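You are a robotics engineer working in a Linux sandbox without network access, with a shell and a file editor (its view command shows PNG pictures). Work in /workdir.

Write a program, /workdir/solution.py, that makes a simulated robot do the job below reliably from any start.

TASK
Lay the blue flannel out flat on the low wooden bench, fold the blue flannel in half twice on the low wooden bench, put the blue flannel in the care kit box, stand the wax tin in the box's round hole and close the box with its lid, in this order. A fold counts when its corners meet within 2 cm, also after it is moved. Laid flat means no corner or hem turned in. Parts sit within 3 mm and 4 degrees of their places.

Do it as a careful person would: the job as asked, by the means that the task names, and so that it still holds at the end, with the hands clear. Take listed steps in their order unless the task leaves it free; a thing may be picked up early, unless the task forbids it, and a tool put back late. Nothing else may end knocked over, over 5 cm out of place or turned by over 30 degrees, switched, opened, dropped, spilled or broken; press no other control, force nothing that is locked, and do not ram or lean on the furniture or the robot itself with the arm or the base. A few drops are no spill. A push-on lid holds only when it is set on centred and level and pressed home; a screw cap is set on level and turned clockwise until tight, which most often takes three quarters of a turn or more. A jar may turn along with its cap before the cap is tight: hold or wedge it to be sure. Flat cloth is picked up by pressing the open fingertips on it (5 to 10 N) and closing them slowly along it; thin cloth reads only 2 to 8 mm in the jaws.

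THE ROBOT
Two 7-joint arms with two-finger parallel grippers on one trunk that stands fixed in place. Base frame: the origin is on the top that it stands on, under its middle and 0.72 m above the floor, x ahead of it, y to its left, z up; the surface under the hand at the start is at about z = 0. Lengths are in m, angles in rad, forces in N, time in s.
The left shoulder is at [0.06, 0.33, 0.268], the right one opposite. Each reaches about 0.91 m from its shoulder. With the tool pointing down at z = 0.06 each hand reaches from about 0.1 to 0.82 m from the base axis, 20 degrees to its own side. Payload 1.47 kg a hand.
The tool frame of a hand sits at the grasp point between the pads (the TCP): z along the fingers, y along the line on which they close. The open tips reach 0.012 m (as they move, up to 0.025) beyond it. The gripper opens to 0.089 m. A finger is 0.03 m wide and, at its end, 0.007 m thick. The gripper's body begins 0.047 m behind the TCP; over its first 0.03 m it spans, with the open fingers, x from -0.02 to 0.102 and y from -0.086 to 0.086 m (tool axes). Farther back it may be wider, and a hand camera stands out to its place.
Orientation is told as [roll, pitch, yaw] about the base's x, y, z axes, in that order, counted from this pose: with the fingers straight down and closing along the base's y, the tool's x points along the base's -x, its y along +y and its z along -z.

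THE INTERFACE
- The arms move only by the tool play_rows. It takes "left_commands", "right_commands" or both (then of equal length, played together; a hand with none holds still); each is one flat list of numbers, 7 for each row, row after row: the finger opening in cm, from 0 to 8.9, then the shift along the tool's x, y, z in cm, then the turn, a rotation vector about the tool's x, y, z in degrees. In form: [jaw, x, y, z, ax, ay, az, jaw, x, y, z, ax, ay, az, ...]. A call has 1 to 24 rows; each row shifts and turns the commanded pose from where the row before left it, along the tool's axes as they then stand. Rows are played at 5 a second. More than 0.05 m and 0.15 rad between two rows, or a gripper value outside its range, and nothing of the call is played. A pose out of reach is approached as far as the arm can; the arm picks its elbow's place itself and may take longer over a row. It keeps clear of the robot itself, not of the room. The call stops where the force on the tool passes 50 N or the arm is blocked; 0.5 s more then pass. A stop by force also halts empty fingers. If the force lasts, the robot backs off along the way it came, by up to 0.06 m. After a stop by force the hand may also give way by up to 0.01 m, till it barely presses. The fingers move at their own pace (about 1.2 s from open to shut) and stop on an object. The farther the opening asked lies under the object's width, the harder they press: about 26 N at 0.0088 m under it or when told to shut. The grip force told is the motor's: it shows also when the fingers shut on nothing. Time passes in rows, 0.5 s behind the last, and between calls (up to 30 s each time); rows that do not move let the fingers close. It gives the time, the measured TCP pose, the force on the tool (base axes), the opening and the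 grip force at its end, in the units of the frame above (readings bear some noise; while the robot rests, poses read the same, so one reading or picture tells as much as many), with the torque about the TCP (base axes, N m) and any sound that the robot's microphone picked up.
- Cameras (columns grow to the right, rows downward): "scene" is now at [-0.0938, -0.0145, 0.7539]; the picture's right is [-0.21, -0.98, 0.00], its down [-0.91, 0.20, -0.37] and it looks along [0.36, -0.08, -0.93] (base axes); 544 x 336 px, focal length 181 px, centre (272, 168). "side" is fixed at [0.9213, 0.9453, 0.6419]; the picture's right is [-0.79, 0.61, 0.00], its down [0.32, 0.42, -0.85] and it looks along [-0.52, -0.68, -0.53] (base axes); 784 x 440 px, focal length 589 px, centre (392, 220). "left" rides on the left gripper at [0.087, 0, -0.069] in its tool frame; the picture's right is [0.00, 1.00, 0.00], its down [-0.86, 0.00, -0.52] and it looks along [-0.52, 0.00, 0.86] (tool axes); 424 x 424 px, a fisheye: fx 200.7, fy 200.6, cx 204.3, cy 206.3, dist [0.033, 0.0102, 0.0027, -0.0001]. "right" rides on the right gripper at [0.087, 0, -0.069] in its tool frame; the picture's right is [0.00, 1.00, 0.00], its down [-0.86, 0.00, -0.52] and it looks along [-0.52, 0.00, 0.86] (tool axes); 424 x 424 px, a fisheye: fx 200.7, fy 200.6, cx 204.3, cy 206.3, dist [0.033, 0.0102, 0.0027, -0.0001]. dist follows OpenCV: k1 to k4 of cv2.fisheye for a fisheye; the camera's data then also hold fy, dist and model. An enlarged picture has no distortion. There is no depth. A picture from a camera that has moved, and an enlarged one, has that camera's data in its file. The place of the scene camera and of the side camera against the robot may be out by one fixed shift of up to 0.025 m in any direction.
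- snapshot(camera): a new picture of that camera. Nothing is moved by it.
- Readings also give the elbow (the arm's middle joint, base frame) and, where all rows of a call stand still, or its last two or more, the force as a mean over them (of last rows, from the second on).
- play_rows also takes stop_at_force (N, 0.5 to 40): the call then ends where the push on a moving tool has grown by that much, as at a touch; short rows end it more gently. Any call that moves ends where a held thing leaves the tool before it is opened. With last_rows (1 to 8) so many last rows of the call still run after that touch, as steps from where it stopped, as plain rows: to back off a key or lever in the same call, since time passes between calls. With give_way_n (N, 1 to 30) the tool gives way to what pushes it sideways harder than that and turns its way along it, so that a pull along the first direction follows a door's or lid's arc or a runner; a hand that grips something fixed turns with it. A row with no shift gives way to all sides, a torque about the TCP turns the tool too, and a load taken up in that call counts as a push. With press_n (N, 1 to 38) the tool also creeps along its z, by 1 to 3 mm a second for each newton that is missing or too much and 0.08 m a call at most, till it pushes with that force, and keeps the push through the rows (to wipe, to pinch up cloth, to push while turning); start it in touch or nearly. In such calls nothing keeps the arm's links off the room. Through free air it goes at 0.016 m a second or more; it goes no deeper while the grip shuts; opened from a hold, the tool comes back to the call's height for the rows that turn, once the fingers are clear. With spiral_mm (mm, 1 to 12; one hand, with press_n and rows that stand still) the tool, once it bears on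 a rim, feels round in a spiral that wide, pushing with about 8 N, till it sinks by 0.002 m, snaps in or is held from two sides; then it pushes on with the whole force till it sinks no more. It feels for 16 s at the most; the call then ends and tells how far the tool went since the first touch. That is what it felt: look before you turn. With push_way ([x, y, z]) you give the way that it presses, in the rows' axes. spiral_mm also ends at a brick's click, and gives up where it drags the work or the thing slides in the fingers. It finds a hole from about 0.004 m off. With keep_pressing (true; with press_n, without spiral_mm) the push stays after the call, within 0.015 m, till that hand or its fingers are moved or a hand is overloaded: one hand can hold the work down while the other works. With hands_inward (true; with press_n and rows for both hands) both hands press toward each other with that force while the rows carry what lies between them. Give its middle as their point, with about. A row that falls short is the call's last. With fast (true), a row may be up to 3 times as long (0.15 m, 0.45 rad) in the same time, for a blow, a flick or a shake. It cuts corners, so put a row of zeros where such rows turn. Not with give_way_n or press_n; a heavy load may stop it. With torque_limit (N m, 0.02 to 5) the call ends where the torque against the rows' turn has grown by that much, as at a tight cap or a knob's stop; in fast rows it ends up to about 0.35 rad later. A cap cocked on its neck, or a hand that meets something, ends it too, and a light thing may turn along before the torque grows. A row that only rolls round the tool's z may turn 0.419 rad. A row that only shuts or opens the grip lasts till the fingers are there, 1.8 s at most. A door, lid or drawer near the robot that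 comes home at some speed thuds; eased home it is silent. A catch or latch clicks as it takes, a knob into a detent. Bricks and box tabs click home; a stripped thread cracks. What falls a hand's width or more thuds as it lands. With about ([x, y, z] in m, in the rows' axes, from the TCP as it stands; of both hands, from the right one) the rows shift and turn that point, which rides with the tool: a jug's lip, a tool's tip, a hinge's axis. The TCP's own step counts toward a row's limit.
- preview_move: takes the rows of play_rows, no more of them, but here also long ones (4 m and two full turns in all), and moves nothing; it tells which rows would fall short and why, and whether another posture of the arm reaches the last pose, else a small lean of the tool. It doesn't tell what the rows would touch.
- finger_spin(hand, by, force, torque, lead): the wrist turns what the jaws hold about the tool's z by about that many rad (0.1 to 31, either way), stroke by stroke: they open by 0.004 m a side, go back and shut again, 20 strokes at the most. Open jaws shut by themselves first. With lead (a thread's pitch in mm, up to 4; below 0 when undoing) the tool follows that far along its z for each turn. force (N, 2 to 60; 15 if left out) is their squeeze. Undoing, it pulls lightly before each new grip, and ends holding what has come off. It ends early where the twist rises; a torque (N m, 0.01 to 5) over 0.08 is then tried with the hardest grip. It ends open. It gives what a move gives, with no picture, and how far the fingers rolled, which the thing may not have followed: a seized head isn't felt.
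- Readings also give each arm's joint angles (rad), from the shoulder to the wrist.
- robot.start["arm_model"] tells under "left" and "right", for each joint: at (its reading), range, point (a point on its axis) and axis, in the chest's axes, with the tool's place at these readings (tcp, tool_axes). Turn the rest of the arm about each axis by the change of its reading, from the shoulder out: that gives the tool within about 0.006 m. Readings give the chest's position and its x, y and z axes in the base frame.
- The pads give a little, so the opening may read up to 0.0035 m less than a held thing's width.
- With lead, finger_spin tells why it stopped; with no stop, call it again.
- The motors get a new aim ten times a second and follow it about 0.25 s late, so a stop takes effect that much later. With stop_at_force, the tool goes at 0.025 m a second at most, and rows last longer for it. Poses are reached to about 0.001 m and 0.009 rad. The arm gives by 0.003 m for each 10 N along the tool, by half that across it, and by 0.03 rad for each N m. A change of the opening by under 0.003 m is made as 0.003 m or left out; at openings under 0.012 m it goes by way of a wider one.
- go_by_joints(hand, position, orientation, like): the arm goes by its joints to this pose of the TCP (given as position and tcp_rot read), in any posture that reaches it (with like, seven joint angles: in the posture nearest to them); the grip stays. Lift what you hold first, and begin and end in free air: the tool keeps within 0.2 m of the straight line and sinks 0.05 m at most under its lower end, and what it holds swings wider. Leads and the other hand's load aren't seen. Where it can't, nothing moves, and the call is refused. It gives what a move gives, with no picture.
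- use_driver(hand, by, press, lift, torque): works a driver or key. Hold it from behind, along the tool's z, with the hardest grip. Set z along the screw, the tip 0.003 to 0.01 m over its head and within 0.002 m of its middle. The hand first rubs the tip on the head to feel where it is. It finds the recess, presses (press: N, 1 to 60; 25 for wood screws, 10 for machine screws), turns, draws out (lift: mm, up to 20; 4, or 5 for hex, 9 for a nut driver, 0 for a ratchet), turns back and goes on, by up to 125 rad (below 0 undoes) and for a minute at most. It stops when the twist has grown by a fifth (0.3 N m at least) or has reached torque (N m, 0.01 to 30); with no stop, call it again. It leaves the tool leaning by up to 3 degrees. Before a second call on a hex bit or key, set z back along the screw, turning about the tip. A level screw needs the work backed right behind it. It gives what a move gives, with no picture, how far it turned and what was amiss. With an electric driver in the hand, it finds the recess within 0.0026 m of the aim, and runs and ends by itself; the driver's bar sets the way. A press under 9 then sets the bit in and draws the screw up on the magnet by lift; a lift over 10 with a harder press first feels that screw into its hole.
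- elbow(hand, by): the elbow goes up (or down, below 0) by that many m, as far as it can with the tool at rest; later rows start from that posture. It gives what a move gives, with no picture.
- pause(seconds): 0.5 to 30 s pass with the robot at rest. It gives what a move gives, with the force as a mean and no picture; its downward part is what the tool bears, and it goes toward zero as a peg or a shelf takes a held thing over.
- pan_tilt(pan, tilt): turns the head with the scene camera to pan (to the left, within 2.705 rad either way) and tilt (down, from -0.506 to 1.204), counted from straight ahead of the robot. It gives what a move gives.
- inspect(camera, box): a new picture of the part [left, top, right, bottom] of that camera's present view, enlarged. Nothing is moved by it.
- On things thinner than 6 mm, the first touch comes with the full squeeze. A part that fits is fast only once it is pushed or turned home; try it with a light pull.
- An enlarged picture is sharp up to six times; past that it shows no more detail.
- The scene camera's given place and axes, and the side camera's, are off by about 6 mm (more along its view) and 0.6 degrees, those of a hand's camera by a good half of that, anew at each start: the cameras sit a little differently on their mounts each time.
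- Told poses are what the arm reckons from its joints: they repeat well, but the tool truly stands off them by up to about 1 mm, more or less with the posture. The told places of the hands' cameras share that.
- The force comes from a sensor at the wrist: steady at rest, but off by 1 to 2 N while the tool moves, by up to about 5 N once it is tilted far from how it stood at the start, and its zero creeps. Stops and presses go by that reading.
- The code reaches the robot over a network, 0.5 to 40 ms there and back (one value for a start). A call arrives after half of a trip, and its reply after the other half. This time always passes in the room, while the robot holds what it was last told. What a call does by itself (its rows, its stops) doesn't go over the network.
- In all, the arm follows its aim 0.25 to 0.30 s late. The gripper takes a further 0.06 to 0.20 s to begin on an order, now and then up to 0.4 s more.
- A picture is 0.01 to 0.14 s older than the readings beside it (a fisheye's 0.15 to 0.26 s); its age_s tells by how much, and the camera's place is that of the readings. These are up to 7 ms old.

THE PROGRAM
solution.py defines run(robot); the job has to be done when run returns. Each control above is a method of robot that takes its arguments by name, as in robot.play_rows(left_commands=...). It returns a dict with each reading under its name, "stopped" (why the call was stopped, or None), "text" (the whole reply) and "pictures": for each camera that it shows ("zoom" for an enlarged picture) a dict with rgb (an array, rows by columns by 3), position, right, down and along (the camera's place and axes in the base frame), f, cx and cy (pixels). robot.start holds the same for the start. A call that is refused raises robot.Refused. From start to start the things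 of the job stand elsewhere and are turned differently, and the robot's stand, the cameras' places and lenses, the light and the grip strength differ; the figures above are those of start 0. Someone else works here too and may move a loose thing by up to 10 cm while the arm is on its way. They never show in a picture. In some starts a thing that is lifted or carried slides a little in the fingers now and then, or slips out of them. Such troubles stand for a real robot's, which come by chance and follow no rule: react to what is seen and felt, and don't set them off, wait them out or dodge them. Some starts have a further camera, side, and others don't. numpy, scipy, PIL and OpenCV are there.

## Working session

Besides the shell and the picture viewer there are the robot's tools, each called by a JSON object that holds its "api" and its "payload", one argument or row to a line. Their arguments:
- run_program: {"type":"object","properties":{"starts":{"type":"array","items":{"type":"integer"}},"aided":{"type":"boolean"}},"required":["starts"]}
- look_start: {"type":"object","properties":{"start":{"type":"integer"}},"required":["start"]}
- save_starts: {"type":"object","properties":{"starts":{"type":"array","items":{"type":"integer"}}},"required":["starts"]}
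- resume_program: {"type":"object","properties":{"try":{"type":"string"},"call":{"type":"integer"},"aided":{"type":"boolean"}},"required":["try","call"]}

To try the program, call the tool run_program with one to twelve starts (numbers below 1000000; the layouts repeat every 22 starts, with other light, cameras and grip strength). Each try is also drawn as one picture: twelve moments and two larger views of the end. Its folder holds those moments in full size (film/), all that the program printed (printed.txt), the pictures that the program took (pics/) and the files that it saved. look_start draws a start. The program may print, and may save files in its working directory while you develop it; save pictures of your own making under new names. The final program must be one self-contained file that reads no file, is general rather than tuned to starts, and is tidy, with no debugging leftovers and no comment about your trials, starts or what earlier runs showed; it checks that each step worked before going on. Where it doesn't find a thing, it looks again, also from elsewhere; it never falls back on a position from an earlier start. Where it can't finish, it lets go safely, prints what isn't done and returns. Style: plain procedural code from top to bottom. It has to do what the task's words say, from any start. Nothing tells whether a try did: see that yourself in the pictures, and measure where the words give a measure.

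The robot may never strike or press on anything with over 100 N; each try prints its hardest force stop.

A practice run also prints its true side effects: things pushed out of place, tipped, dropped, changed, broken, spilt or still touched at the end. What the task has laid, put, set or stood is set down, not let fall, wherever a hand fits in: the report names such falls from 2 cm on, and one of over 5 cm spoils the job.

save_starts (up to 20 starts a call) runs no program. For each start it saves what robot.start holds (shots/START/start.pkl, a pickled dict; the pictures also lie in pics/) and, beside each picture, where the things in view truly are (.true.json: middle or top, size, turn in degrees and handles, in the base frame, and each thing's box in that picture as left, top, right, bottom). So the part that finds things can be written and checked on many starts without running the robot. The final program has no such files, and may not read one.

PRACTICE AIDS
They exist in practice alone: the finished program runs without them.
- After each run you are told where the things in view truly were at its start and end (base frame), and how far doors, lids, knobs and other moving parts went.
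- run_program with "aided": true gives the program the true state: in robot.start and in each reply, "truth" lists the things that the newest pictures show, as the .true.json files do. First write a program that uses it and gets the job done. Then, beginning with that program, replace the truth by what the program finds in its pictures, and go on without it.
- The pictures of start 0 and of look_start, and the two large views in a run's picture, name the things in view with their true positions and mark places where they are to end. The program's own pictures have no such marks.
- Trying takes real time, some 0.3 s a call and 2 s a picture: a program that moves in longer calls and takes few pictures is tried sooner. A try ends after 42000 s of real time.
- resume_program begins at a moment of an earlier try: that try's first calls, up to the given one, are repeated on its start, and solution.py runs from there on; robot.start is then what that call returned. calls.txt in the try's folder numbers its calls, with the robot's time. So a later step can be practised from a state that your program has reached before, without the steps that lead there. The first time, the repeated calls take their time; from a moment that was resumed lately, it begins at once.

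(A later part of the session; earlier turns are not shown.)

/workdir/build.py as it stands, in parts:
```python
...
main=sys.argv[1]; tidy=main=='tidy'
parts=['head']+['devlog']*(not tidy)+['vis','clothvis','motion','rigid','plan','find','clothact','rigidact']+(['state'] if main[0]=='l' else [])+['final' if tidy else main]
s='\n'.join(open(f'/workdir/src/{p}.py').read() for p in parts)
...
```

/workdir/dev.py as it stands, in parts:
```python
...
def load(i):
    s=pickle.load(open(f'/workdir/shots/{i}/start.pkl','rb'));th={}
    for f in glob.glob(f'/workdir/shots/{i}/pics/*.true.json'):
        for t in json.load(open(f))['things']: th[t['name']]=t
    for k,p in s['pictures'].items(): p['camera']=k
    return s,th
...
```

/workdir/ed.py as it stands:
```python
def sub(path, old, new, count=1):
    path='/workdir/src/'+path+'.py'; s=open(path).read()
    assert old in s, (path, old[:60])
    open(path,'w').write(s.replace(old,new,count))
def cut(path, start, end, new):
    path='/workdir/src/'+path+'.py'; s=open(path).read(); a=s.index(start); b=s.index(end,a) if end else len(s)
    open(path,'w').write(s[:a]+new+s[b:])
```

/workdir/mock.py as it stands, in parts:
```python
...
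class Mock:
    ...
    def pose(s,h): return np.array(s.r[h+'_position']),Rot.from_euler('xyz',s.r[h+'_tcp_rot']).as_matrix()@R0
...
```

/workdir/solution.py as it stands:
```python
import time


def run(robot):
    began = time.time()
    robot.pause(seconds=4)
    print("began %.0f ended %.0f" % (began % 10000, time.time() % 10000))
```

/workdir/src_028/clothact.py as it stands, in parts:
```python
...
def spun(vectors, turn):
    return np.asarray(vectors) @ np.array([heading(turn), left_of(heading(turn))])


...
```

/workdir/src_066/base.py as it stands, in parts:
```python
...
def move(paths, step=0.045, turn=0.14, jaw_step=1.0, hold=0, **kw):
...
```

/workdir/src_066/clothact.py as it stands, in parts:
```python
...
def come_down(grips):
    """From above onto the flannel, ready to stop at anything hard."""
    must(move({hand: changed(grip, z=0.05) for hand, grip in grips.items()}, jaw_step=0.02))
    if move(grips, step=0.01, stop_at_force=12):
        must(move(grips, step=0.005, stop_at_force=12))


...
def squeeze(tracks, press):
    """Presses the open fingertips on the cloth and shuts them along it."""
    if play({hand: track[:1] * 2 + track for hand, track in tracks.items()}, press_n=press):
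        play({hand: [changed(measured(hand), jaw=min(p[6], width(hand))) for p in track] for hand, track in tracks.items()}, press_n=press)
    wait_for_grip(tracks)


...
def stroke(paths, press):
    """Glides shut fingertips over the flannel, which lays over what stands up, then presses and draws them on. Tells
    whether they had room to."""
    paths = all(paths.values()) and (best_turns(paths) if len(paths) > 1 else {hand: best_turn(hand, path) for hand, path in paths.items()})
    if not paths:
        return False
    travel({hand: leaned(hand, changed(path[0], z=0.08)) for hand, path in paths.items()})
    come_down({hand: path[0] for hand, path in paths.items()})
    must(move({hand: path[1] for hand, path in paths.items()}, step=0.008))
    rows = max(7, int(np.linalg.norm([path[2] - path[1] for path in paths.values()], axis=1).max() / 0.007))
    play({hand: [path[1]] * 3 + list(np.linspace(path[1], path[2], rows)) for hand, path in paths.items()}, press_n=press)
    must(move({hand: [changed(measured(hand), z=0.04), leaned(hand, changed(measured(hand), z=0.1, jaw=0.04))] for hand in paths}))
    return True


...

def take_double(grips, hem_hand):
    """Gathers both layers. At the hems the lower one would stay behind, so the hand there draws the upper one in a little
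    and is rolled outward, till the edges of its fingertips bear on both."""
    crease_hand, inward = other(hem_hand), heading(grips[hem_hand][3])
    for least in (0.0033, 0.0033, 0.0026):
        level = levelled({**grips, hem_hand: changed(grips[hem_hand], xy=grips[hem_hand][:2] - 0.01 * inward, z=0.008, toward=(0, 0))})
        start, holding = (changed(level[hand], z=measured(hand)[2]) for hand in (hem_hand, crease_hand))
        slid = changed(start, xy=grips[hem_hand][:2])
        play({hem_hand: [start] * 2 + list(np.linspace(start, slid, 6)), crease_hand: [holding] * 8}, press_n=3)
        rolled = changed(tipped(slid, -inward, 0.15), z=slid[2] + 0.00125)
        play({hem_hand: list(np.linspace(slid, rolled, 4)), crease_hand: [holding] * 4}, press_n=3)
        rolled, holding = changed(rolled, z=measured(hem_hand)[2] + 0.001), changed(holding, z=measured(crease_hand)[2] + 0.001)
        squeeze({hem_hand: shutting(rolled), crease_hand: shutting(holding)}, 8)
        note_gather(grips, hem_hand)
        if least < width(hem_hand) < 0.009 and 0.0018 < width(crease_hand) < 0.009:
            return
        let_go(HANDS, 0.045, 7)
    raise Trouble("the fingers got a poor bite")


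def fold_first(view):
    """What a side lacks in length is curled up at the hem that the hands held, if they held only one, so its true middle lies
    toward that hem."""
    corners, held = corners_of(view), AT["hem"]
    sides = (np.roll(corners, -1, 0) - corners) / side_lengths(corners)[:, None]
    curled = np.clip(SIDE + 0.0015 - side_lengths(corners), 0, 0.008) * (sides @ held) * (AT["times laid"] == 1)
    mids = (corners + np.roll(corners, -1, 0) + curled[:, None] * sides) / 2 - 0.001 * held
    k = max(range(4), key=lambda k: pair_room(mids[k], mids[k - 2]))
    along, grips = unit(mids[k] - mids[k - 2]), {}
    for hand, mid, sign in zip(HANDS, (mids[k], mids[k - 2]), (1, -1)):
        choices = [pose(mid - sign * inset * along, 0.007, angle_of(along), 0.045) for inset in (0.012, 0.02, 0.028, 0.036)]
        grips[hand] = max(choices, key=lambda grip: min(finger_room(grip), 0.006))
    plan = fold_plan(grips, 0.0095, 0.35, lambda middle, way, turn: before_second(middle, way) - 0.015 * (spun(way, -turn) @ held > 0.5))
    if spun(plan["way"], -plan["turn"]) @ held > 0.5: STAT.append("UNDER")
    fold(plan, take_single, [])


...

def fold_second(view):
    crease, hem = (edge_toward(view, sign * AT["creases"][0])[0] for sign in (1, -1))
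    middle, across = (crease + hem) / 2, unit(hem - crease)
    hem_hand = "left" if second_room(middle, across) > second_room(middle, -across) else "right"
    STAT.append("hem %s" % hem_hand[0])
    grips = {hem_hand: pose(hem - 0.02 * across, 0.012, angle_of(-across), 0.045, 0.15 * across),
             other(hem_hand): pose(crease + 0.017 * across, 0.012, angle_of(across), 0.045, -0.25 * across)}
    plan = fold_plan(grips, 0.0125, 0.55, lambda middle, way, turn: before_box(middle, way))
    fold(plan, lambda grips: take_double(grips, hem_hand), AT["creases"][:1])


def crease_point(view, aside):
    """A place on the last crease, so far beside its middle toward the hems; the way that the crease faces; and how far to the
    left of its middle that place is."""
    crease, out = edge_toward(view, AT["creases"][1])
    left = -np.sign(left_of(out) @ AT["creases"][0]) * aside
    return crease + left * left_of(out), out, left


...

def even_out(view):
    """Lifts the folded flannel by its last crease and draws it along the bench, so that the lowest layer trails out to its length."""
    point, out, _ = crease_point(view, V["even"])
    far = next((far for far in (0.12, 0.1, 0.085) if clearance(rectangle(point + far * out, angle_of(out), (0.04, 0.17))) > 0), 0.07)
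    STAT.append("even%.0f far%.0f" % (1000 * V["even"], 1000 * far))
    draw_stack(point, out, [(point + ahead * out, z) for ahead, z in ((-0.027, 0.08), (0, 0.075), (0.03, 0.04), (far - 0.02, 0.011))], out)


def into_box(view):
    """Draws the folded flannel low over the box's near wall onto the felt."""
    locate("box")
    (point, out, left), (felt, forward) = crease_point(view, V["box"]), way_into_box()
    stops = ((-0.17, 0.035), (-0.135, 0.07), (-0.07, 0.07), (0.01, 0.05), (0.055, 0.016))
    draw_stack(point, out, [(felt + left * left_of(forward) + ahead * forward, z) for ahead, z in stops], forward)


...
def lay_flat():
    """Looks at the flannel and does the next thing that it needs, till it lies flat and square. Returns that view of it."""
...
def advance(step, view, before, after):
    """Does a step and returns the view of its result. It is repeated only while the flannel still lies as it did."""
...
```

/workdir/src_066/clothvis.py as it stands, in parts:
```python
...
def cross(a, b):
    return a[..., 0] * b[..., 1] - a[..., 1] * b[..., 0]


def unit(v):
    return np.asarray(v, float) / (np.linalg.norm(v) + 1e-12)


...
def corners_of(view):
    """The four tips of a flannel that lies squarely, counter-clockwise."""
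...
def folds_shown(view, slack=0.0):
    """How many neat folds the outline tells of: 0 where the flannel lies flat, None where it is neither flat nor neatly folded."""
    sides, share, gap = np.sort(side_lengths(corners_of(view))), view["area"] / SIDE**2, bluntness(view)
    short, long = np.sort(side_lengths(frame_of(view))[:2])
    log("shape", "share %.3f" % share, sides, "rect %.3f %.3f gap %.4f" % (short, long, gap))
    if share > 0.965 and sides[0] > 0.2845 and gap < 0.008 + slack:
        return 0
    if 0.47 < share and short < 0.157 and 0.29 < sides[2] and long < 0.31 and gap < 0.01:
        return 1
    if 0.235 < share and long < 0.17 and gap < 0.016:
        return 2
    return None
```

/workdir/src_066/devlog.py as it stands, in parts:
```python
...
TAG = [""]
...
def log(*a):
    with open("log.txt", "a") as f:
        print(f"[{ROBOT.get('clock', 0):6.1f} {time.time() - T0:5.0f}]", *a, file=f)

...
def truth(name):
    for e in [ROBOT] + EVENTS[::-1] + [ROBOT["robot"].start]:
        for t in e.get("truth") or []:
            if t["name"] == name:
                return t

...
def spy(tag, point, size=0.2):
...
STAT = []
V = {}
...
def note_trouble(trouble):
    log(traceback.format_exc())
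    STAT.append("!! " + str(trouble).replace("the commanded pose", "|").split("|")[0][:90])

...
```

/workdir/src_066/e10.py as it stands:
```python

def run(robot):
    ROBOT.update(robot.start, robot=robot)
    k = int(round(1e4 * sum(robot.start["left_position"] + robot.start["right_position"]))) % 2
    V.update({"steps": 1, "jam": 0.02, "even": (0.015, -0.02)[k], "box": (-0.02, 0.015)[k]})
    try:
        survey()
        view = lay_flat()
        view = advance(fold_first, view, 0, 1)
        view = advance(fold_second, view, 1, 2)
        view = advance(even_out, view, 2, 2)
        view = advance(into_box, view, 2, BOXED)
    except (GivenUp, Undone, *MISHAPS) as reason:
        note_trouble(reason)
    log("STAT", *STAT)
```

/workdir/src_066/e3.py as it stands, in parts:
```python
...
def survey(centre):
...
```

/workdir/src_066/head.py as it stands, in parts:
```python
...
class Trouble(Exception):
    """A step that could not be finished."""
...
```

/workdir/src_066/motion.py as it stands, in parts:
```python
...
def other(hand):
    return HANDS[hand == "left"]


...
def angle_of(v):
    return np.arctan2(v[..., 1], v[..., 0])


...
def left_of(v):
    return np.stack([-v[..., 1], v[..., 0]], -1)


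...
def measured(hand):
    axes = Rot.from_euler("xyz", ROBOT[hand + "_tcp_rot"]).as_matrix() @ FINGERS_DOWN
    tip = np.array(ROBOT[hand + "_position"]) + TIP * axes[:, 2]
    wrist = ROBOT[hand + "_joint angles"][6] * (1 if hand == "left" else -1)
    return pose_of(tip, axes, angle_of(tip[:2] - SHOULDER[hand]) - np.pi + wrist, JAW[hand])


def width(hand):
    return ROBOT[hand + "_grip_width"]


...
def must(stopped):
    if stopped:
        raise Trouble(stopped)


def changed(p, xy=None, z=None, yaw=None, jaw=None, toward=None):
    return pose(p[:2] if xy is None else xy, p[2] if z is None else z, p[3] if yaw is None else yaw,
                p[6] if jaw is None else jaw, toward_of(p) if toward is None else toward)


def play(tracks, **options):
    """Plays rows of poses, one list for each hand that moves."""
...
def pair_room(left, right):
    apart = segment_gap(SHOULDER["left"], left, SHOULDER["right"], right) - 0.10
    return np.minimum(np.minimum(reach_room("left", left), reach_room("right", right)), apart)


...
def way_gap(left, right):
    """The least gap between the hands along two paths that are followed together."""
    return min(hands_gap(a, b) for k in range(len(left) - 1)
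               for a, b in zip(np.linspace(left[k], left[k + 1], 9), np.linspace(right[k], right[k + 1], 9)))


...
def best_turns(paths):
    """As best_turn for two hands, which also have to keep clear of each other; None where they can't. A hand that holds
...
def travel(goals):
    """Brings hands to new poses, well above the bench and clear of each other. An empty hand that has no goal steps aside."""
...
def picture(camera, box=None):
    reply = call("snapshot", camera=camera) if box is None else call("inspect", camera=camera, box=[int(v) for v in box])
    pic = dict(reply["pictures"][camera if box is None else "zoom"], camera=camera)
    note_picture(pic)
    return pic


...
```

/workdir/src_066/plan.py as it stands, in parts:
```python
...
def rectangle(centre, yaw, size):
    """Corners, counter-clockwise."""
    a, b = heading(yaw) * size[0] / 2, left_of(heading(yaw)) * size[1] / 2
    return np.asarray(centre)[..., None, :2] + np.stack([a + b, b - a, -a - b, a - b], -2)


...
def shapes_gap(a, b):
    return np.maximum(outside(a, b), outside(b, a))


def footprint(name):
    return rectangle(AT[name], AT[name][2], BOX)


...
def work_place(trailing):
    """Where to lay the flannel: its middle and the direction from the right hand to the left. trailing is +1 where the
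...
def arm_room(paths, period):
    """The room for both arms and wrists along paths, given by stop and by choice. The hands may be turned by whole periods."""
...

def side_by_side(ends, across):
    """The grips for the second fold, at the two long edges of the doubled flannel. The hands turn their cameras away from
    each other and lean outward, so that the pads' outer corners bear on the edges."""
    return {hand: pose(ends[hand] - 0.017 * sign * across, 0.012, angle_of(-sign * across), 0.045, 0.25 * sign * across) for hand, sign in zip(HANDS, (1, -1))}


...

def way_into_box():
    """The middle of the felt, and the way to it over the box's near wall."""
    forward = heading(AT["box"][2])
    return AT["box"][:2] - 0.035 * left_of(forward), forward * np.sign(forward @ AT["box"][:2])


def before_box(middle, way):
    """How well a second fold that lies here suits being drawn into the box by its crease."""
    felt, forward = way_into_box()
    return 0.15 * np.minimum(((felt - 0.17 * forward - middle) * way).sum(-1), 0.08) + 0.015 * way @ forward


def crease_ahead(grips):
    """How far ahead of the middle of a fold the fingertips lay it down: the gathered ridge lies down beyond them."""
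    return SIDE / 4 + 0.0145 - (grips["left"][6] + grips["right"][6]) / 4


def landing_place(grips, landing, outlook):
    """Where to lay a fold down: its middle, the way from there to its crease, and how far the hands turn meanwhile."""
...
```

```bash
cd /workdir && cat > /tmp/p.py <<'EOF'
from ed import *
cut('plan','def side_by_side(','def way_into_box','''def toward_box(way):
    """The direction across a way that leads toward the box."""
    return left_of(way) * np.sign(left_of(way) @ way_into_box()[1])[..., None]


def before_second(middle, way):
    """How well a first fold that lies here suits the second, for which both hands carry the end next to the box to the other."""
    out = toward_box(way)
    paths = {hand: np.array([pose(middle + along * out + 0.067 * sign * left_of(out), 0.01, angle_of(-sign * left_of(out)), 0) for along in (0.13, -0.15)])
             for hand, sign in zip(HANDS, (1, -1))}
    room = np.minimum(arm_room(paths, 2 * np.pi), shapes_gap(rectangle(middle + 0.155 * out, angle_of(out), (0.05, 0.17)), footprint("box")))
    return 2 * np.minimum(room, 0.02) + 0.01 * out @ way_into_box()[1] + 0.0025 * cross(way, out)


''')
cut('plan','def before_box','def crease_ahead','')
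cut('clothact','def take_double','def fold_first','')
cut('clothact','def fold_second','def crease_point','''def scoop_ends(grips, out):
    """One finger of each hand holds both layers down while the other, on the bare bench, pushes their edges up against it."""
    come_down(grips)
    free, step = {hand: np.array(ROBOT[hand + "_torque"]) for hand in grips}, dict.fromkeys(grips, V["step"])
    for _ in range(4):
        play({hand: [changed(grip, z=min(measured(hand)[2], 0.004), toward=step[hand] / (grip[6] + 0.007) * out)] * 4 for hand, grip in grips.items()}, press_n=8)
        twist = {hand: (ROBOT[hand + "_torque"] - free[hand])[:2] @ left_of(out) for hand in grips}
        STAT.append("\\n      " + " ".join("%s step%.1f z%.1f out%.2f side%.2f" % (hand[0], 1000 * step[hand], 1000 * measured(hand)[2], -twist[hand], (ROBOT[hand + "_torque"] - free[hand])[:2] @ out) for hand in grips))
        step = {hand: step[hand] + 0.004 * (twist[hand] + 0.03) for hand in grips}
        if max(abs(value + 0.03) for value in twist.values()) < 0.05:
            break
    note_flap("pressed", grips, 0)
    squeeze({hand: [changed(grip, xy=grip[:2] - out * (grip[6] - max(jaw, 0.005)) / 2, z=measured(hand)[2], jaw=jaw, toward=min(step[hand] / (jaw + 0.007), 0.12) * out)
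                    for jaw in (*np.arange(grip[6], 0.0125, -0.004), 0, 0)] for hand, grip in grips.items()}, 8)
    note_flap("taken", grips, 0.1)


def fold_second(view):
    """Takes the end of the doubled flannel at its two corners and lays it on the other end."""
    corners, out = corners_of(view), toward_box(AT["creases"][0])
    near, far = (sorted(corners[k], key=lambda corner: -corner @ left_of(out)) for k in np.argsort(corners @ out).reshape(2, 2))
    out, bite, paths = unit(sum(far) - sum(near)), V["bite"], {}
    hem_hand = HANDS[int(left_of(out) @ AT["creases"][0] > 0)]
    for hand, sign, start, end in zip(HANDS, (1, -1), far, near):
        side = sign * left_of(out)
        edge, goal = start - 0.007 * side, end - 0.007 * side + 0.007 * out
        held = edge - (bite - 0.002) * out
        paths[hand] = [pose(edge + (0.006 - bite) / 2 * out, 0.008, angle_of(-side), bite + 0.006, 0.06 * out)] + [
            pose(held + share * (goal - held), z, angle_of(-side), 0, 0.03 * side)
            for share, z in ((0.03, 0.035), (0.3, 0.095), (0.6, 0.1), (0.87, 0.055), (0.99, 0.025), (1, 0.012))]
    log("over", paths, way_gap(paths["left"], paths["right"]))
    paths = best_turns(paths)
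    if paths is None:
        raise Trouble("the hands have no room to fold")
    V.update(origin=near[hem_hand == "right"], out=out)
    STAT.append("hem %s axis%.0f bite%.0f" % (hem_hand[0], np.degrees(angle_of(out)), 1000 * bite))
    travel({hand: changed(path[0], z=0.1) for hand, path in paths.items()})
    hands = HANDS
    for _ in range(3):
        scoop_ends({hand: paths[hand][0] for hand in hands}, out)
        move({hand: changed(path[1], z=0.025) for hand, path in paths.items()}, step=0.01, rest=4)
        note_flap("lifted", {hand: paths[hand][0] for hand in hands}, 0.1)
        hands = [hand for hand in HANDS if width(hand) < (0.003 if hand == hem_hand else 0.0012)]
        if not hands:
            break
        must(move({hand: changed(paths[hand][1], z=0.006) for hand in hands}, step=0.01))
        must(move({hand: changed(paths[hand][0], z=0.007) for hand in hands}, jaw_step=0.008, rest=2))
    else:
        raise Trouble("the fingers got a poor bite")
    AT["flannel"], AT["creases"] = (sum(near) / 2 + view["centre"]) / 2, [AT["creases"][0], out]
    must(move({hand: path[2:4] for hand, path in paths.items()}, step=0.02))
    note_flap("over", {"left": np.r_[view["centre"], 0.04]}, 0.17)
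    must(move({hand: path[4:] for hand, path in paths.items()}, step=0.015))
    note_flap("down", {hem_hand: np.r_[AT["flannel"], 0.01]}, 0.12)
    must(move({hand: changed(path[-1], xy=path[-1][:2] - 0.004 * out, jaw=0.024) for hand, path in paths.items()}, rest=3))
    must(move({hand: [changed(measured(hand), z=0.04), changed(measured(hand), z=0.1)] for hand in HANDS}, step=[0.01, 0.03]))


''')
cut('clothact','def even_out','def into_box','')
sub('clothvis','if 0.235 < share and long < 0.17','if 0.215 < share and long < 0.17')
open('src/devlog.py','a').write('''

def note_flap(tag, hands, size):
    if not V.get("steps"): return
    for hand in hands:
        TAG[0] = "flap " + tag; picture(hand, (120, 170, 300, 350))
    t = truth("blue flannel")
    oc = np.array(t["own_corners"]); q = 1000 * (oc[:, :2] - V["origin"])
    STAT.append("\\n    %s w%.1f/%.1f top%.0f " % (tag, 1000 * width("left"), 1000 * width("right"), 1000 * t["top_z"]) + " ".join("%d(%.0f %.0f z%.0f)" % (k, -q[k] @ V["out"], -q[k] @ AT["creases"][0], 1000 * oc[k, 2]) for k in range(4)))
    if size: spy("flap side " + tag, np.r_[np.mean([p[:2] for p in hands.values()], 0), 0.02], size)
''')
open('src/e10.py','w').write('''
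def run(robot):
    ROBOT.update(robot.start, robot=robot)
    k = int(round(1e4 * sum(robot.start["left_position"] + robot.start["right_position"]))) % 2
    V.update({"steps": 1, "jam": 0.02, "box": 0.015, "step": 0.003, "bite": (0.03, 0.044)[k]})
    try:
        survey()
        view = lay_flat()
        view = advance(fold_first, view, 0, 1)
        view = advance(fold_second, view, 1, 2)
        spy("flap side away", np.r_[AT["flannel"], 0.01], 0.12)
        view = advance(into_box, view, 2, BOXED)
    except (GivenUp, Undone, *MISHAPS) as reason:
        note_trouble(reason)
    log("STAT", *STAT)
''')
EOF
PYTHONPATH=. python3 /tmp/p.py && python3 build.py e10 215 && sed -n 70,140p mock.py
```

```text
            u,v=loc(s.box,z); o=np.maximum(abs(u)-.106,abs(v)-.141); im[(o<0)&(o>-.006)]=(130,75,55)
        u,v=loc(s.tin,.032); im[np.hypot(u,v)<.026]=(150,140,135); im[np.hypot(u,v)<.0205]=(110,100,97)
        u,v=loc(s.lid,.01); im[(abs(u)<.106)&(abs(v)<.141)]=(225,185,115)
        u,v=loc(s.lid,.025); im[np.hypot(u,v)<.01]=(170,120,20)
        s.tell(); return dict(c,rgb=np.clip(cv2.GaussianBlur(im,(0,0),.7),0,255).astype(np.uint8))
    def snapshot(s,camera): p=s.render(s.camera(camera)); return dict(s.r,pictures={camera:p})
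    def inspect(s,camera,box):
        assert min(box)>=0 and max(box)<=424,box
        c=s.camera(camera); _,d=s.g['rays'](c,np.array([[(box[0]+box[2])/2,(box[1]+box[3])/2]]),np.zeros(6)); al=d[0]; ri=np.cross(c['down'],al); ri/=np.linalg.norm(ri)
        p=s.render(dict(position=c['position'],along=al,right=ri,down=np.cross(al,ri),f=212/np.tan((box[2]-box[0])/400),cx=212,cy=212)); return dict(s.r,pictures={'zoom':p})
def hook(g,m):
    def after(name,f):
        o=g[name]
        def w(*a,**k): r=o(*a,**k); f(r,*a); m.tell(); return r
        g[name]=w
    AT=g['AT']; ang=g['angle_of']
    def sp(r,plan): m.own=None; m.cloth=rect(plan['centre'],ang(plan['along']),.296,.28)
    def st(r,*a): m.cloth=rect(m.cloth.mean(0),ang(m.cloth[0]-m.cloth[1]),.296,.296); m.cloth[[1,3]]+=(m.cloth.mean(0)-m.cloth[[1,3]])*.02;m.cloth[[0,2]]-=(m.cloth.mean(0)-m.cloth[[0,2]])*.02
    def fo(r,*a): m.cloth=rect(AT["flannel"],ang(AT["creases"][-1]),.148,.296 if len(AT["creases"])==1 else .15); m.own=m.cloth[[1,2,2,1]] if len(AT["creases"])==1 else None
    def bo(r,*a): m.cloth=rect(m.box[:2]+.035*H(-np.pi/4),m.box[2],.15,.15)
    after('lay_out',sp); after('fold',fo); after('into_box',bo); after('smooth',st)
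    o=g['second_corner']
    def sc(first,corner,near,bite):
        p=corner['point']; d=(near-p)/np.linalg.norm(near-p); n=np.array([-d[1],d[0]])*(1-2*corner['side'])*.12
        m.cloth=np.array([p,p+.26*d,p+.26*d+n,p+n]); m.tell(); return o(first,corner,near,bite)
    g['second_corner']=sc
if __name__=='__main__':
    for i in sys.argv[1:]:
        os.makedirs('/tmp/mock'+i,exist_ok=True);os.chdir('/tmp/mock'+i)
        if os.path.exists('log.txt'): os.remove('log.txt')
        g={};exec(compile(open('/workdir/solution.py').read(),'/workdir/solution.py','exec'),g);m=Mock(int(i));m.g=g;hook(g,m);g['run'](m);print(i,*g['STAT'])
```

```bash
cd /workdir && cat > /tmp/p.py <<'EOF'
from ed import *
sub('clothact','''        must(move({hand: changed(paths[hand][1], z=0.006) for hand in hands}, step=0.01))''','''        must(move({hand: changed(path[1], z=0.006) for hand, path in paths.items()}, step=0.01))''')
sub('clothact','''for share, z in ((0.03, 0.035),''','''for share, z in ((0, 0.025),''')
sub('clothact','''move({hand: changed(path[1], z=0.025) for hand''','''move({hand: path[1] for hand''')
EOF
PYTHONPATH=. python3 /tmp/p.py; sed -i "s/after('fold',fo);/after('fold',fo); after('fold_second',fo);/" mock.py; python3 build.py e10 215; for i in 0 1 4 5 7 9 10 11 12 13 16 19; do echo $i; done | xargs -P2 -n1 sh -c 'python3 mock.py $0 2>&1 | grep -E "!!|axis|way-|Error|s3" | cut -c1-170 | sed "s/^/$0 /"; grep -E "landing|over " /tmp/mock$0/log.txt | sed "s/over.*}/gap/" | cut -c1-150'
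```

```text
0  129s s0 a1.01 D17/16 [296 296 296 296] o0.99 z10: way-81 turn-37 tip0.35 l4.0/r4.0 sym149,149,-147,-147 l4.0/r4.0 
0  153s s1 a0.51 [0 0] o0.99 z10: hem l axis9 bite30 
0  198s s3 a0.24 [150 150 150 150] o0.99 z10: L146 0(-75 75 z0) 1(75 75 z0) 2(75 -75 z0) 3(-75 -75 z0)
[ 129.0    16] landing [0.39 0.03] way -81 turn -37 [0.0238 0.1086 0.0159] 0.045
[ 153.4    17] gap 0.015965672677316772
    over w4.0/4.0 top10 0(-296 -0 z0) 1(-0 -0 z0) 2(-0 -0 z0) 3(-296 -0 z0) 
1  129s s0 a1.02 D17/17 [296 296 296 296] o0.99 z10: way-74 turn-30 tip0.35 l4.0/r4.0 sym149,149,-147,-147 l4.0/r4.0 
1  154s s1 a0.51 [0 0] o0.99 z10: hem l axis16 bite44 
1  199s s3 a0.24 [150 150 150 150] o0.99 z10: L145 0(-75 75 z0) 1(75 75 z0) 2(75 -75 z0) 3(-75 -75 z0)
[ 129.2    16] landing [0.39 0.11] way -74 turn -30 [-0.0022  0.0879  0.0051] 0.025
[ 153.6    17] gap 0.01622948090530918
    over w4.0/4.0 top10 0(-296 -0 z0) 1(0 -0 z0) 2(0 -0 z0) 3(-296 -0 z0) 
5  130s s0 a1.02 D17/17 [296 296 296 296] o0.99 z10: way-89 turn-45 tip0.35 UNDER l4.0/r4.0 sym147,147,-149,-149 l4.0/r4.0 
5  155s s1 a0.51 [0 0] o0.99 z10: hem l axis1 bite44 
5  200s s3 a0.24 [150 150 150 150] o0.99 z10: L146 0(-75 75 z0) 1(75 75 z0) 2(75 -75 z0) 3(-75 -75 z0)
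[ 129.6    15] landing [0.37 0.05] way -89 turn -45 [-0.0234  0.1235 -0.0139] 0.031
[ 154.8    16] gap 0.016184836971938288
    over w4.0/4.0 top10 0(-296 -1 z0) 1(0 -1 z0) 2(0 -1 z0) 3(-296 -1 z0) 
4  129s s0 a1.01 D17/16 [296 296 296 296] o0.99 z10: way-74 turn-30 tip0.35 l4.0/r4.0 sym149,149,-147,-147 l4.0/r4.0 
4  153s s1 a0.51 [0 0] o0.99 z10: hem l axis16 bite44 
4  198s s3 a0.24 [150 150 150 150] o0.99 z10: L145 0(-75 75 z0) 1(75 75 z0) 2(75 -75 z0) 3(-75 -75 z0)
[ 129.2    16] landing [0.42 0.08] way -74 turn -30 [0.017  0.0881 0.0193] 0.025
[ 153.2    16] gap 0.017285299427614018
    over w4.0/4.0 top10 0(-296 -0 z0) 1(-0 -0 z0) 2(-0 -0 z0) 3(-296 -0 z0) 
9  132s s0 a1.01 D17/17 [296 296 296 296] o0.99 z10: way-74 turn-38 tip0.35 l4.0/r4.0 sym149,149,-147,-147 l4.0/r4.0 
9  156s s1 a0.51 [0 0] o0.99 z10: hem l axis16 bite44 
9  201s s3 a0.24 [150 150 150 150] o0.99 z10: L145 0(-75 75 z0) 1(75 75 z0) 2(75 -75 z0) 3(-75 -75 z0)
[ 132.2    15] landing [0.39 0.1 ] way -74 turn -38 [0.0132 0.095  0.0109] 0.037
[ 156.2    16] gap 0.016357580165933118
    over w4.0/4.0 top10 0(-296 -0 z0) 1(0 -0 z0) 2(0 -0 z0) 3(-296 -0 z0) 
7  129s s0 a1.01 D17/16 [296 296 296 296] o0.99 z10: way-74 turn-30 tip0.35 UNDER l4.0/r4.0 sym147,147,-149,-149 l4.0/r4.0 
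7  154s s1 a0.51 [0 0] o0.99 z10: hem l axis16 bite30 
7  198s s3 a0.24 [150 150 150 150] o0.99 z10: L145 0(-75 75 z0) 1(75 75 z0) 2(75 -75 z0) 3(-75 -75 z0)
[ 129.4    16] landing [0.42 0.07] way -74 turn -30 [0.0274 0.0954 0.0238] 0.025
[ 154.2    17] gap 0.0163260539825359
    over w4.0/4.0 top10 0(-296 -0 z0) 1(-0 -0 z0) 2(-0 -0 z0) 3(-296 -0 z0) 
10  120s s0 a1.01 D17/17 [296 296 296 296] o0.99 z10: way-81 turn-37 tip0.35 l4.0/r4.0 sym149,149,-147,-147 l4.0/r4.0 
10  144s s1 a0.51 [0 0] o0.99 z10: hem l axis9 bite30 
10  188s s3 a0.24 [150 150 150 150] o0.99 z10: L146 0(-75 75 z0) 1(75 75 z0) 2(75 -75 z0) 3(-75 -75 z0)
[ 119.6    12] landing [0.39 0.03] way -81 turn -37 [0.0153 0.1084 0.0159] 0.045
[ 143.6    13] gap 0.015955742189904927
    over w4.0/4.0 top10 0(-296 -0 z0) 1(-0 -0 z0) 2(-0 -0 z0) 3(-296 -0 z0) 
11  129s s0 a1.01 D17/17 [296 296 296 296] o0.99 z10: way-74 turn-30 tip0.35 UNDER l4.0/r4.0 sym147,147,-149,-149 l4.0/r4.0 
11  155s s1 a0.51 [0 0] o0.99 z10: hem l axis16 bite30 
11  199s s3 a0.24 [150 150 150 150] o0.99 z10: L145 0(-75 75 z0) 1(75 75 z0) 2(75 -75 z0) 3(-75 -75 z0)
[ 129.4    16] landing [0.39 0.1 ] way -74 turn -30 [0.0175 0.0947 0.0112] 0.021
[ 154.6    16] gap 0.01633211927946388
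    over w4.0/4.0 top10 0(-296 -0 z0) 1(0 -0 z0) 2(0 -0 z0) 3(-296 -0 z0) 
12  120s s0 a1.02 D17/17 [296 296 296 296] o0.99 z10: way-74 turn-30 tip0.35 l4.0/r4.0 sym149,149,-147,-147 l4.0/r4.0 
12  144s s1 a0.51 [0 0] o0.99 z10: hem l axis16 bite44 
12  190s s3 a0.24 [150 150 150 150] o0.99 z10: L145 0(-75 75 z0) 1(75 75 z0) 2(75 -75 z0) 3(-75 -75 z0)
[ 120.4    13] landing [0.41 0.08] way -74 turn -30 [0.0266 0.0941 0.0204] 0.038
[ 144.4    13] gap 0.016918944742832995
    over w4.0/4.0 top10 0(-296 -0 z0) 1(-0 -0 z0) 2(-0 -0 z0) 3(-296 -0 z0) 
13  129s s0 a1.01 D17/16 [296 296 296 296] o0.99 z10: way-81 turn-37 tip0.35 UNDER l4.0/r4.0 sym147,147,-149,-149 l4.0/r4.0 
13  154s s1 a0.51 [0 0] o0.99 z10: hem l axis9 bite44 
13  199s s3 a0.24 [150 150 150 150] o0.99 z10: L145 0(-75 75 z0) 1(75 75 z0) 2(75 -75 z0) 3(-75 -75 z0)
[ 129.0    16] landing [0.39 0.04] way -81 turn -37 [0.0215 0.1515 0.0161] 0.035
[ 153.8    17] gap 0.0161349983219558
    over w4.0/4.0 top10 0(-296 -0 z0) 1(-0 -0 z0) 2(-0 -0 z0) 3(-296 -0 z0) 
16  131s s0 a1.02 D17/17 [296 296 296 296] o0.99 z10: way-74 turn-30 tip0.35 UNDER l4.0/r4.0 sym147,147,-149,-149 l4.0/r4.0 
16  156s s1 a0.51 [0 0] o0.99 z10: hem l axis16 bite30 
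16  200s s3 a0.24 [150 150 150 150] o0.99 z10: L145 0(-75 75 z0) 1(75 75 z0) 2(75 -75 z0) 3(-75 -75 z0)
[ 131.2    16] landing [0.39 0.1 ] way -74 turn -30 [0.0109 0.0949 0.0112] 0.021
[ 156.0    17] gap 0.017027167150790112
    over w4.0/4.0 top10 0(-296 -0 z0) 1(-0 -0 z0) 2(-0 -0 z0) 3(-296 -0 z0) 
19  129s s0 a1.01 D17/17 [296 296 296 296] o0.99 z10: way-81 turn-37 tip0.35 UNDER l4.0/r4.0 sym147,146,-149,-149 l4.0/r4.0 
19  154s s1 a0.51 [0 0] o0.99 z10: hem l axis9 bite44 
19  199s s3 a0.24 [150 150 150 150] o0.99 z10: L145 0(-75 75 z0) 1(75 75 z0) 2(75 -75 z0) 3(-75 -75 z0)
[ 129.4    16] landing [0.39 0.04] way -81 turn -37 [0.0339 0.1515 0.016 ] 0.036
[ 154.2    17] gap 0.016146272335845986
    over w4.0/4.0 top10 0(-296 -0 z0) 1(-0 -0 z0) 2(-0 -0 z0) 3(-296 -0 z0) 
```

```bash
cd /workdir && cat > /tmp/lp.py <<'EOF'
exec(open('/workdir/dev.py').read())
exec(open('/workdir/src/clothact.py').read())
L=[]
def log(*a): L.append(a)
for i in range(22):
    s,th=load(i)
    AT['box']=np.r_[np.array(th['care kit box inside']['top'][:2])+[-.0248,.0248],np.pi/4,0]
    AT['lid']=np.r_[th['maple box lid']['centre'][:2],np.radians(th['maple box lid']['yaw']),0]; AT['tin']=np.r_[th['red wax tin']['centre'][:2],0,0]
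    out=[]
    for tr in (-1,1):
        c,al=work_place(tr); held=-tr*left_of(al)
        corners=rectangle(c,angle_of(al),(SIDE,SIDE)); mids=(corners+np.roll(corners,-1,0))/2
        k=max(range(4),key=lambda k:pair_room(mids[k],mids[k-2])); along=unit(mids[k]-mids[k-2])
        grips={h:pose(m-sg*.012*along,.007,angle_of(along),.045) for h,m,sg in zip(HANDS,(mids[k],mids[k-2]),(1,-1))}
        hang=.125; low=.0095; tip=.35
        landing=((hang+0.08,hang+0.029,0),(hang-0.01,hang-0.015,0.3*tip),(0.02+0.5*low,low+0.011,tip),(0.5*low-0.005,low,tip))
        m,w,t=landing_place(grips,landing,lambda middle,way,turn:before_second(middle,way)-0.015*(spun(way,-turn)@held>0.5))
        o=toward_box(w)
        paths={hand:np.array([pose(m+a*o+0.067*sg*left_of(o),0.01,angle_of(-sg*left_of(o)),0) for a in (0.13,-0.15)]) for hand,sg in zip(HANDS,(1,-1))}
        out.append('%s %s %s arm2 %.3f box2 %.3f %s'%(m.round(2),L[-1][2],L[-1][3].round(3),arm_room({h:p[:,None] for h,p in paths.items()},2*np.pi)[0],shapes_gap(rectangle(m+0.155*o,angle_of(o),(0.05,0.17)),footprint('box')),'U'*int(spun(w,-t)@held>.5)))
    print(i,' | '.join(out))
EOF
python3 /tmp/lp.py
```

```text
0 [0.39 0.03] way -83 turn -37 [0.025 0.111 0.014] arm2 0.021 box2 0.018  | [0.39 0.03] way -83 turn -37 [0.025 0.111 0.014] arm2 0.021 box2 0.018 U
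1 [0.39 0.11] way -75 turn -30 [0.    0.09  0.001] arm2 0.007 box2 0.007  | [0.39 0.11] way -75 turn -30 [0.    0.09  0.001] arm2 0.007 box2 0.007 U
2 [0.39 0.1 ] way -75 turn -37 [0.006 0.098 0.006] arm2 0.014 box2 0.015  | [0.39 0.1 ] way -75 turn -30 [0.006 0.098 0.006] arm2 0.014 box2 0.015 U
3 [0.39 0.11] way -75 turn -30 [0.002 0.09  0.001] arm2 0.007 box2 0.007  | [0.39 0.11] way -75 turn -30 [0.002 0.09  0.001] arm2 0.007 box2 0.007 U
4 [0.41 0.08] way -75 turn -30 [0.011 0.098 0.016] arm2 0.017 box2 0.015  | [0.41 0.08] way -75 turn -30 [0.011 0.098 0.016] arm2 0.017 box2 0.015 U
5 [0.38 0.05] way -90 turn -45 [-0.021  0.119 -0.02 ] arm2 0.023 box2 0.017  | [0.38 0.05] way -90 turn -45 [-0.021  0.119 -0.02 ] arm2 0.023 box2 0.017 U
6 [0.4  0.12] way -68 turn -22 [0.024 0.063 0.019] arm2 0.003 box2 0.003  | [0.4  0.12] way -67 turn -30 [0.024 0.063 0.019] arm2 0.003 box2 0.003 U
7 [0.41 0.07] way -75 turn -30 [0.035 0.105 0.021] arm2 0.015 box2 0.022  | [0.41 0.07] way -75 turn -30 [0.035 0.105 0.021] arm2 0.015 box2 0.022 U
8 [0.4  0.11] way -68 turn -22 [0.018 0.071 0.026] arm2 -0.000 box2 -0.000  | [0.4  0.11] way -68 turn -22 [0.018 0.071 0.026] arm2 -0.000 box2 -0.000 U
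9 [0.4  0.09] way -75 turn -37 [0.009 0.098 0.011] arm2 0.017 box2 0.015  | [0.4  0.09] way -75 turn -30 [0.009 0.098 0.011] arm2 0.017 box2 0.015 U
10 [0.39 0.03] way -83 turn -37 [0.017 0.111 0.014] arm2 0.021 box2 0.018  | [0.39 0.03] way -83 turn -37 [0.017 0.111 0.014] arm2 0.021 box2 0.018 U
11 [0.39 0.09] way -75 turn -30 [0.009 0.105 0.012] arm2 0.013 box2 0.022  | [0.39 0.09] way -75 turn -30 [0.009 0.105 0.012] arm2 0.013 box2 0.022 U
12 [0.41 0.07] way -75 turn -30 [0.025 0.104 0.021] arm2 0.015 box2 0.021  | [0.41 0.07] way -75 turn -30 [0.025 0.104 0.021] arm2 0.015 box2 0.021 U
13 [0.41 0.07] way -75 turn -30 [0.035 0.105 0.021] arm2 0.015 box2 0.022  | [0.41 0.07] way -75 turn -30 [0.035 0.105 0.021] arm2 0.015 box2 0.022 U
14 [0.43 0.1 ] way -60 turn -15 [0.011 0.047 0.033] arm2 -0.014 box2 -0.011  | [0.43 0.1 ] way -60 turn -15 [0.011 0.047 0.033] arm2 -0.014 box2 -0.011 U
15 [0.4  0.09] way -75 turn -30 [0.017 0.098 0.011] arm2 0.017 box2 0.015  | [0.4  0.09] way -75 turn -30 [0.017 0.098 0.011] arm2 0.017 box2 0.015 U
16 [0.4  0.09] way -75 turn -37 [0.01  0.098 0.011] arm2 0.017 box2 0.015  | [0.4  0.09] way -75 turn -30 [0.01  0.098 0.011] arm2 0.017 box2 0.015 U
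17 [0.39 0.1 ] way -75 turn -30 [0.013 0.098 0.006] arm2 0.014 box2 0.015  | [0.39 0.1 ] way -75 turn -30 [0.013 0.098 0.006] arm2 0.014 box2 0.015 U
18 [0.41 0.07] way -75 turn -30 [0.035 0.105 0.021] arm2 0.015 box2 0.022  | [0.41 0.07] way -75 turn -30 [0.035 0.105 0.021] arm2 0.015 box2 0.022 U
19 [0.41 0.07] way -75 turn -30 [0.035 0.105 0.021] arm2 0.015 box2 0.022  | [0.41 0.07] way -75 turn -30 [0.035 0.105 0.021] arm2 0.015 box2 0.022 U
20 [0.36 0.06] way -83 turn -37 [-0.001  0.111  0.005] arm2 0.015 box2 0.018  | [0.36 0.06] way -83 turn -37 [-0.001  0.111  0.005] arm2 0.015 box2 0.018 U
21 [0.41 0.07] way -75 turn -30 [0.035 0.105 0.021] arm2 0.015 box2 0.022  | [0.41 0.07] way -75 turn -30 [0.035 0.105 0.021] arm2 0.015 box2 0.022 U
```

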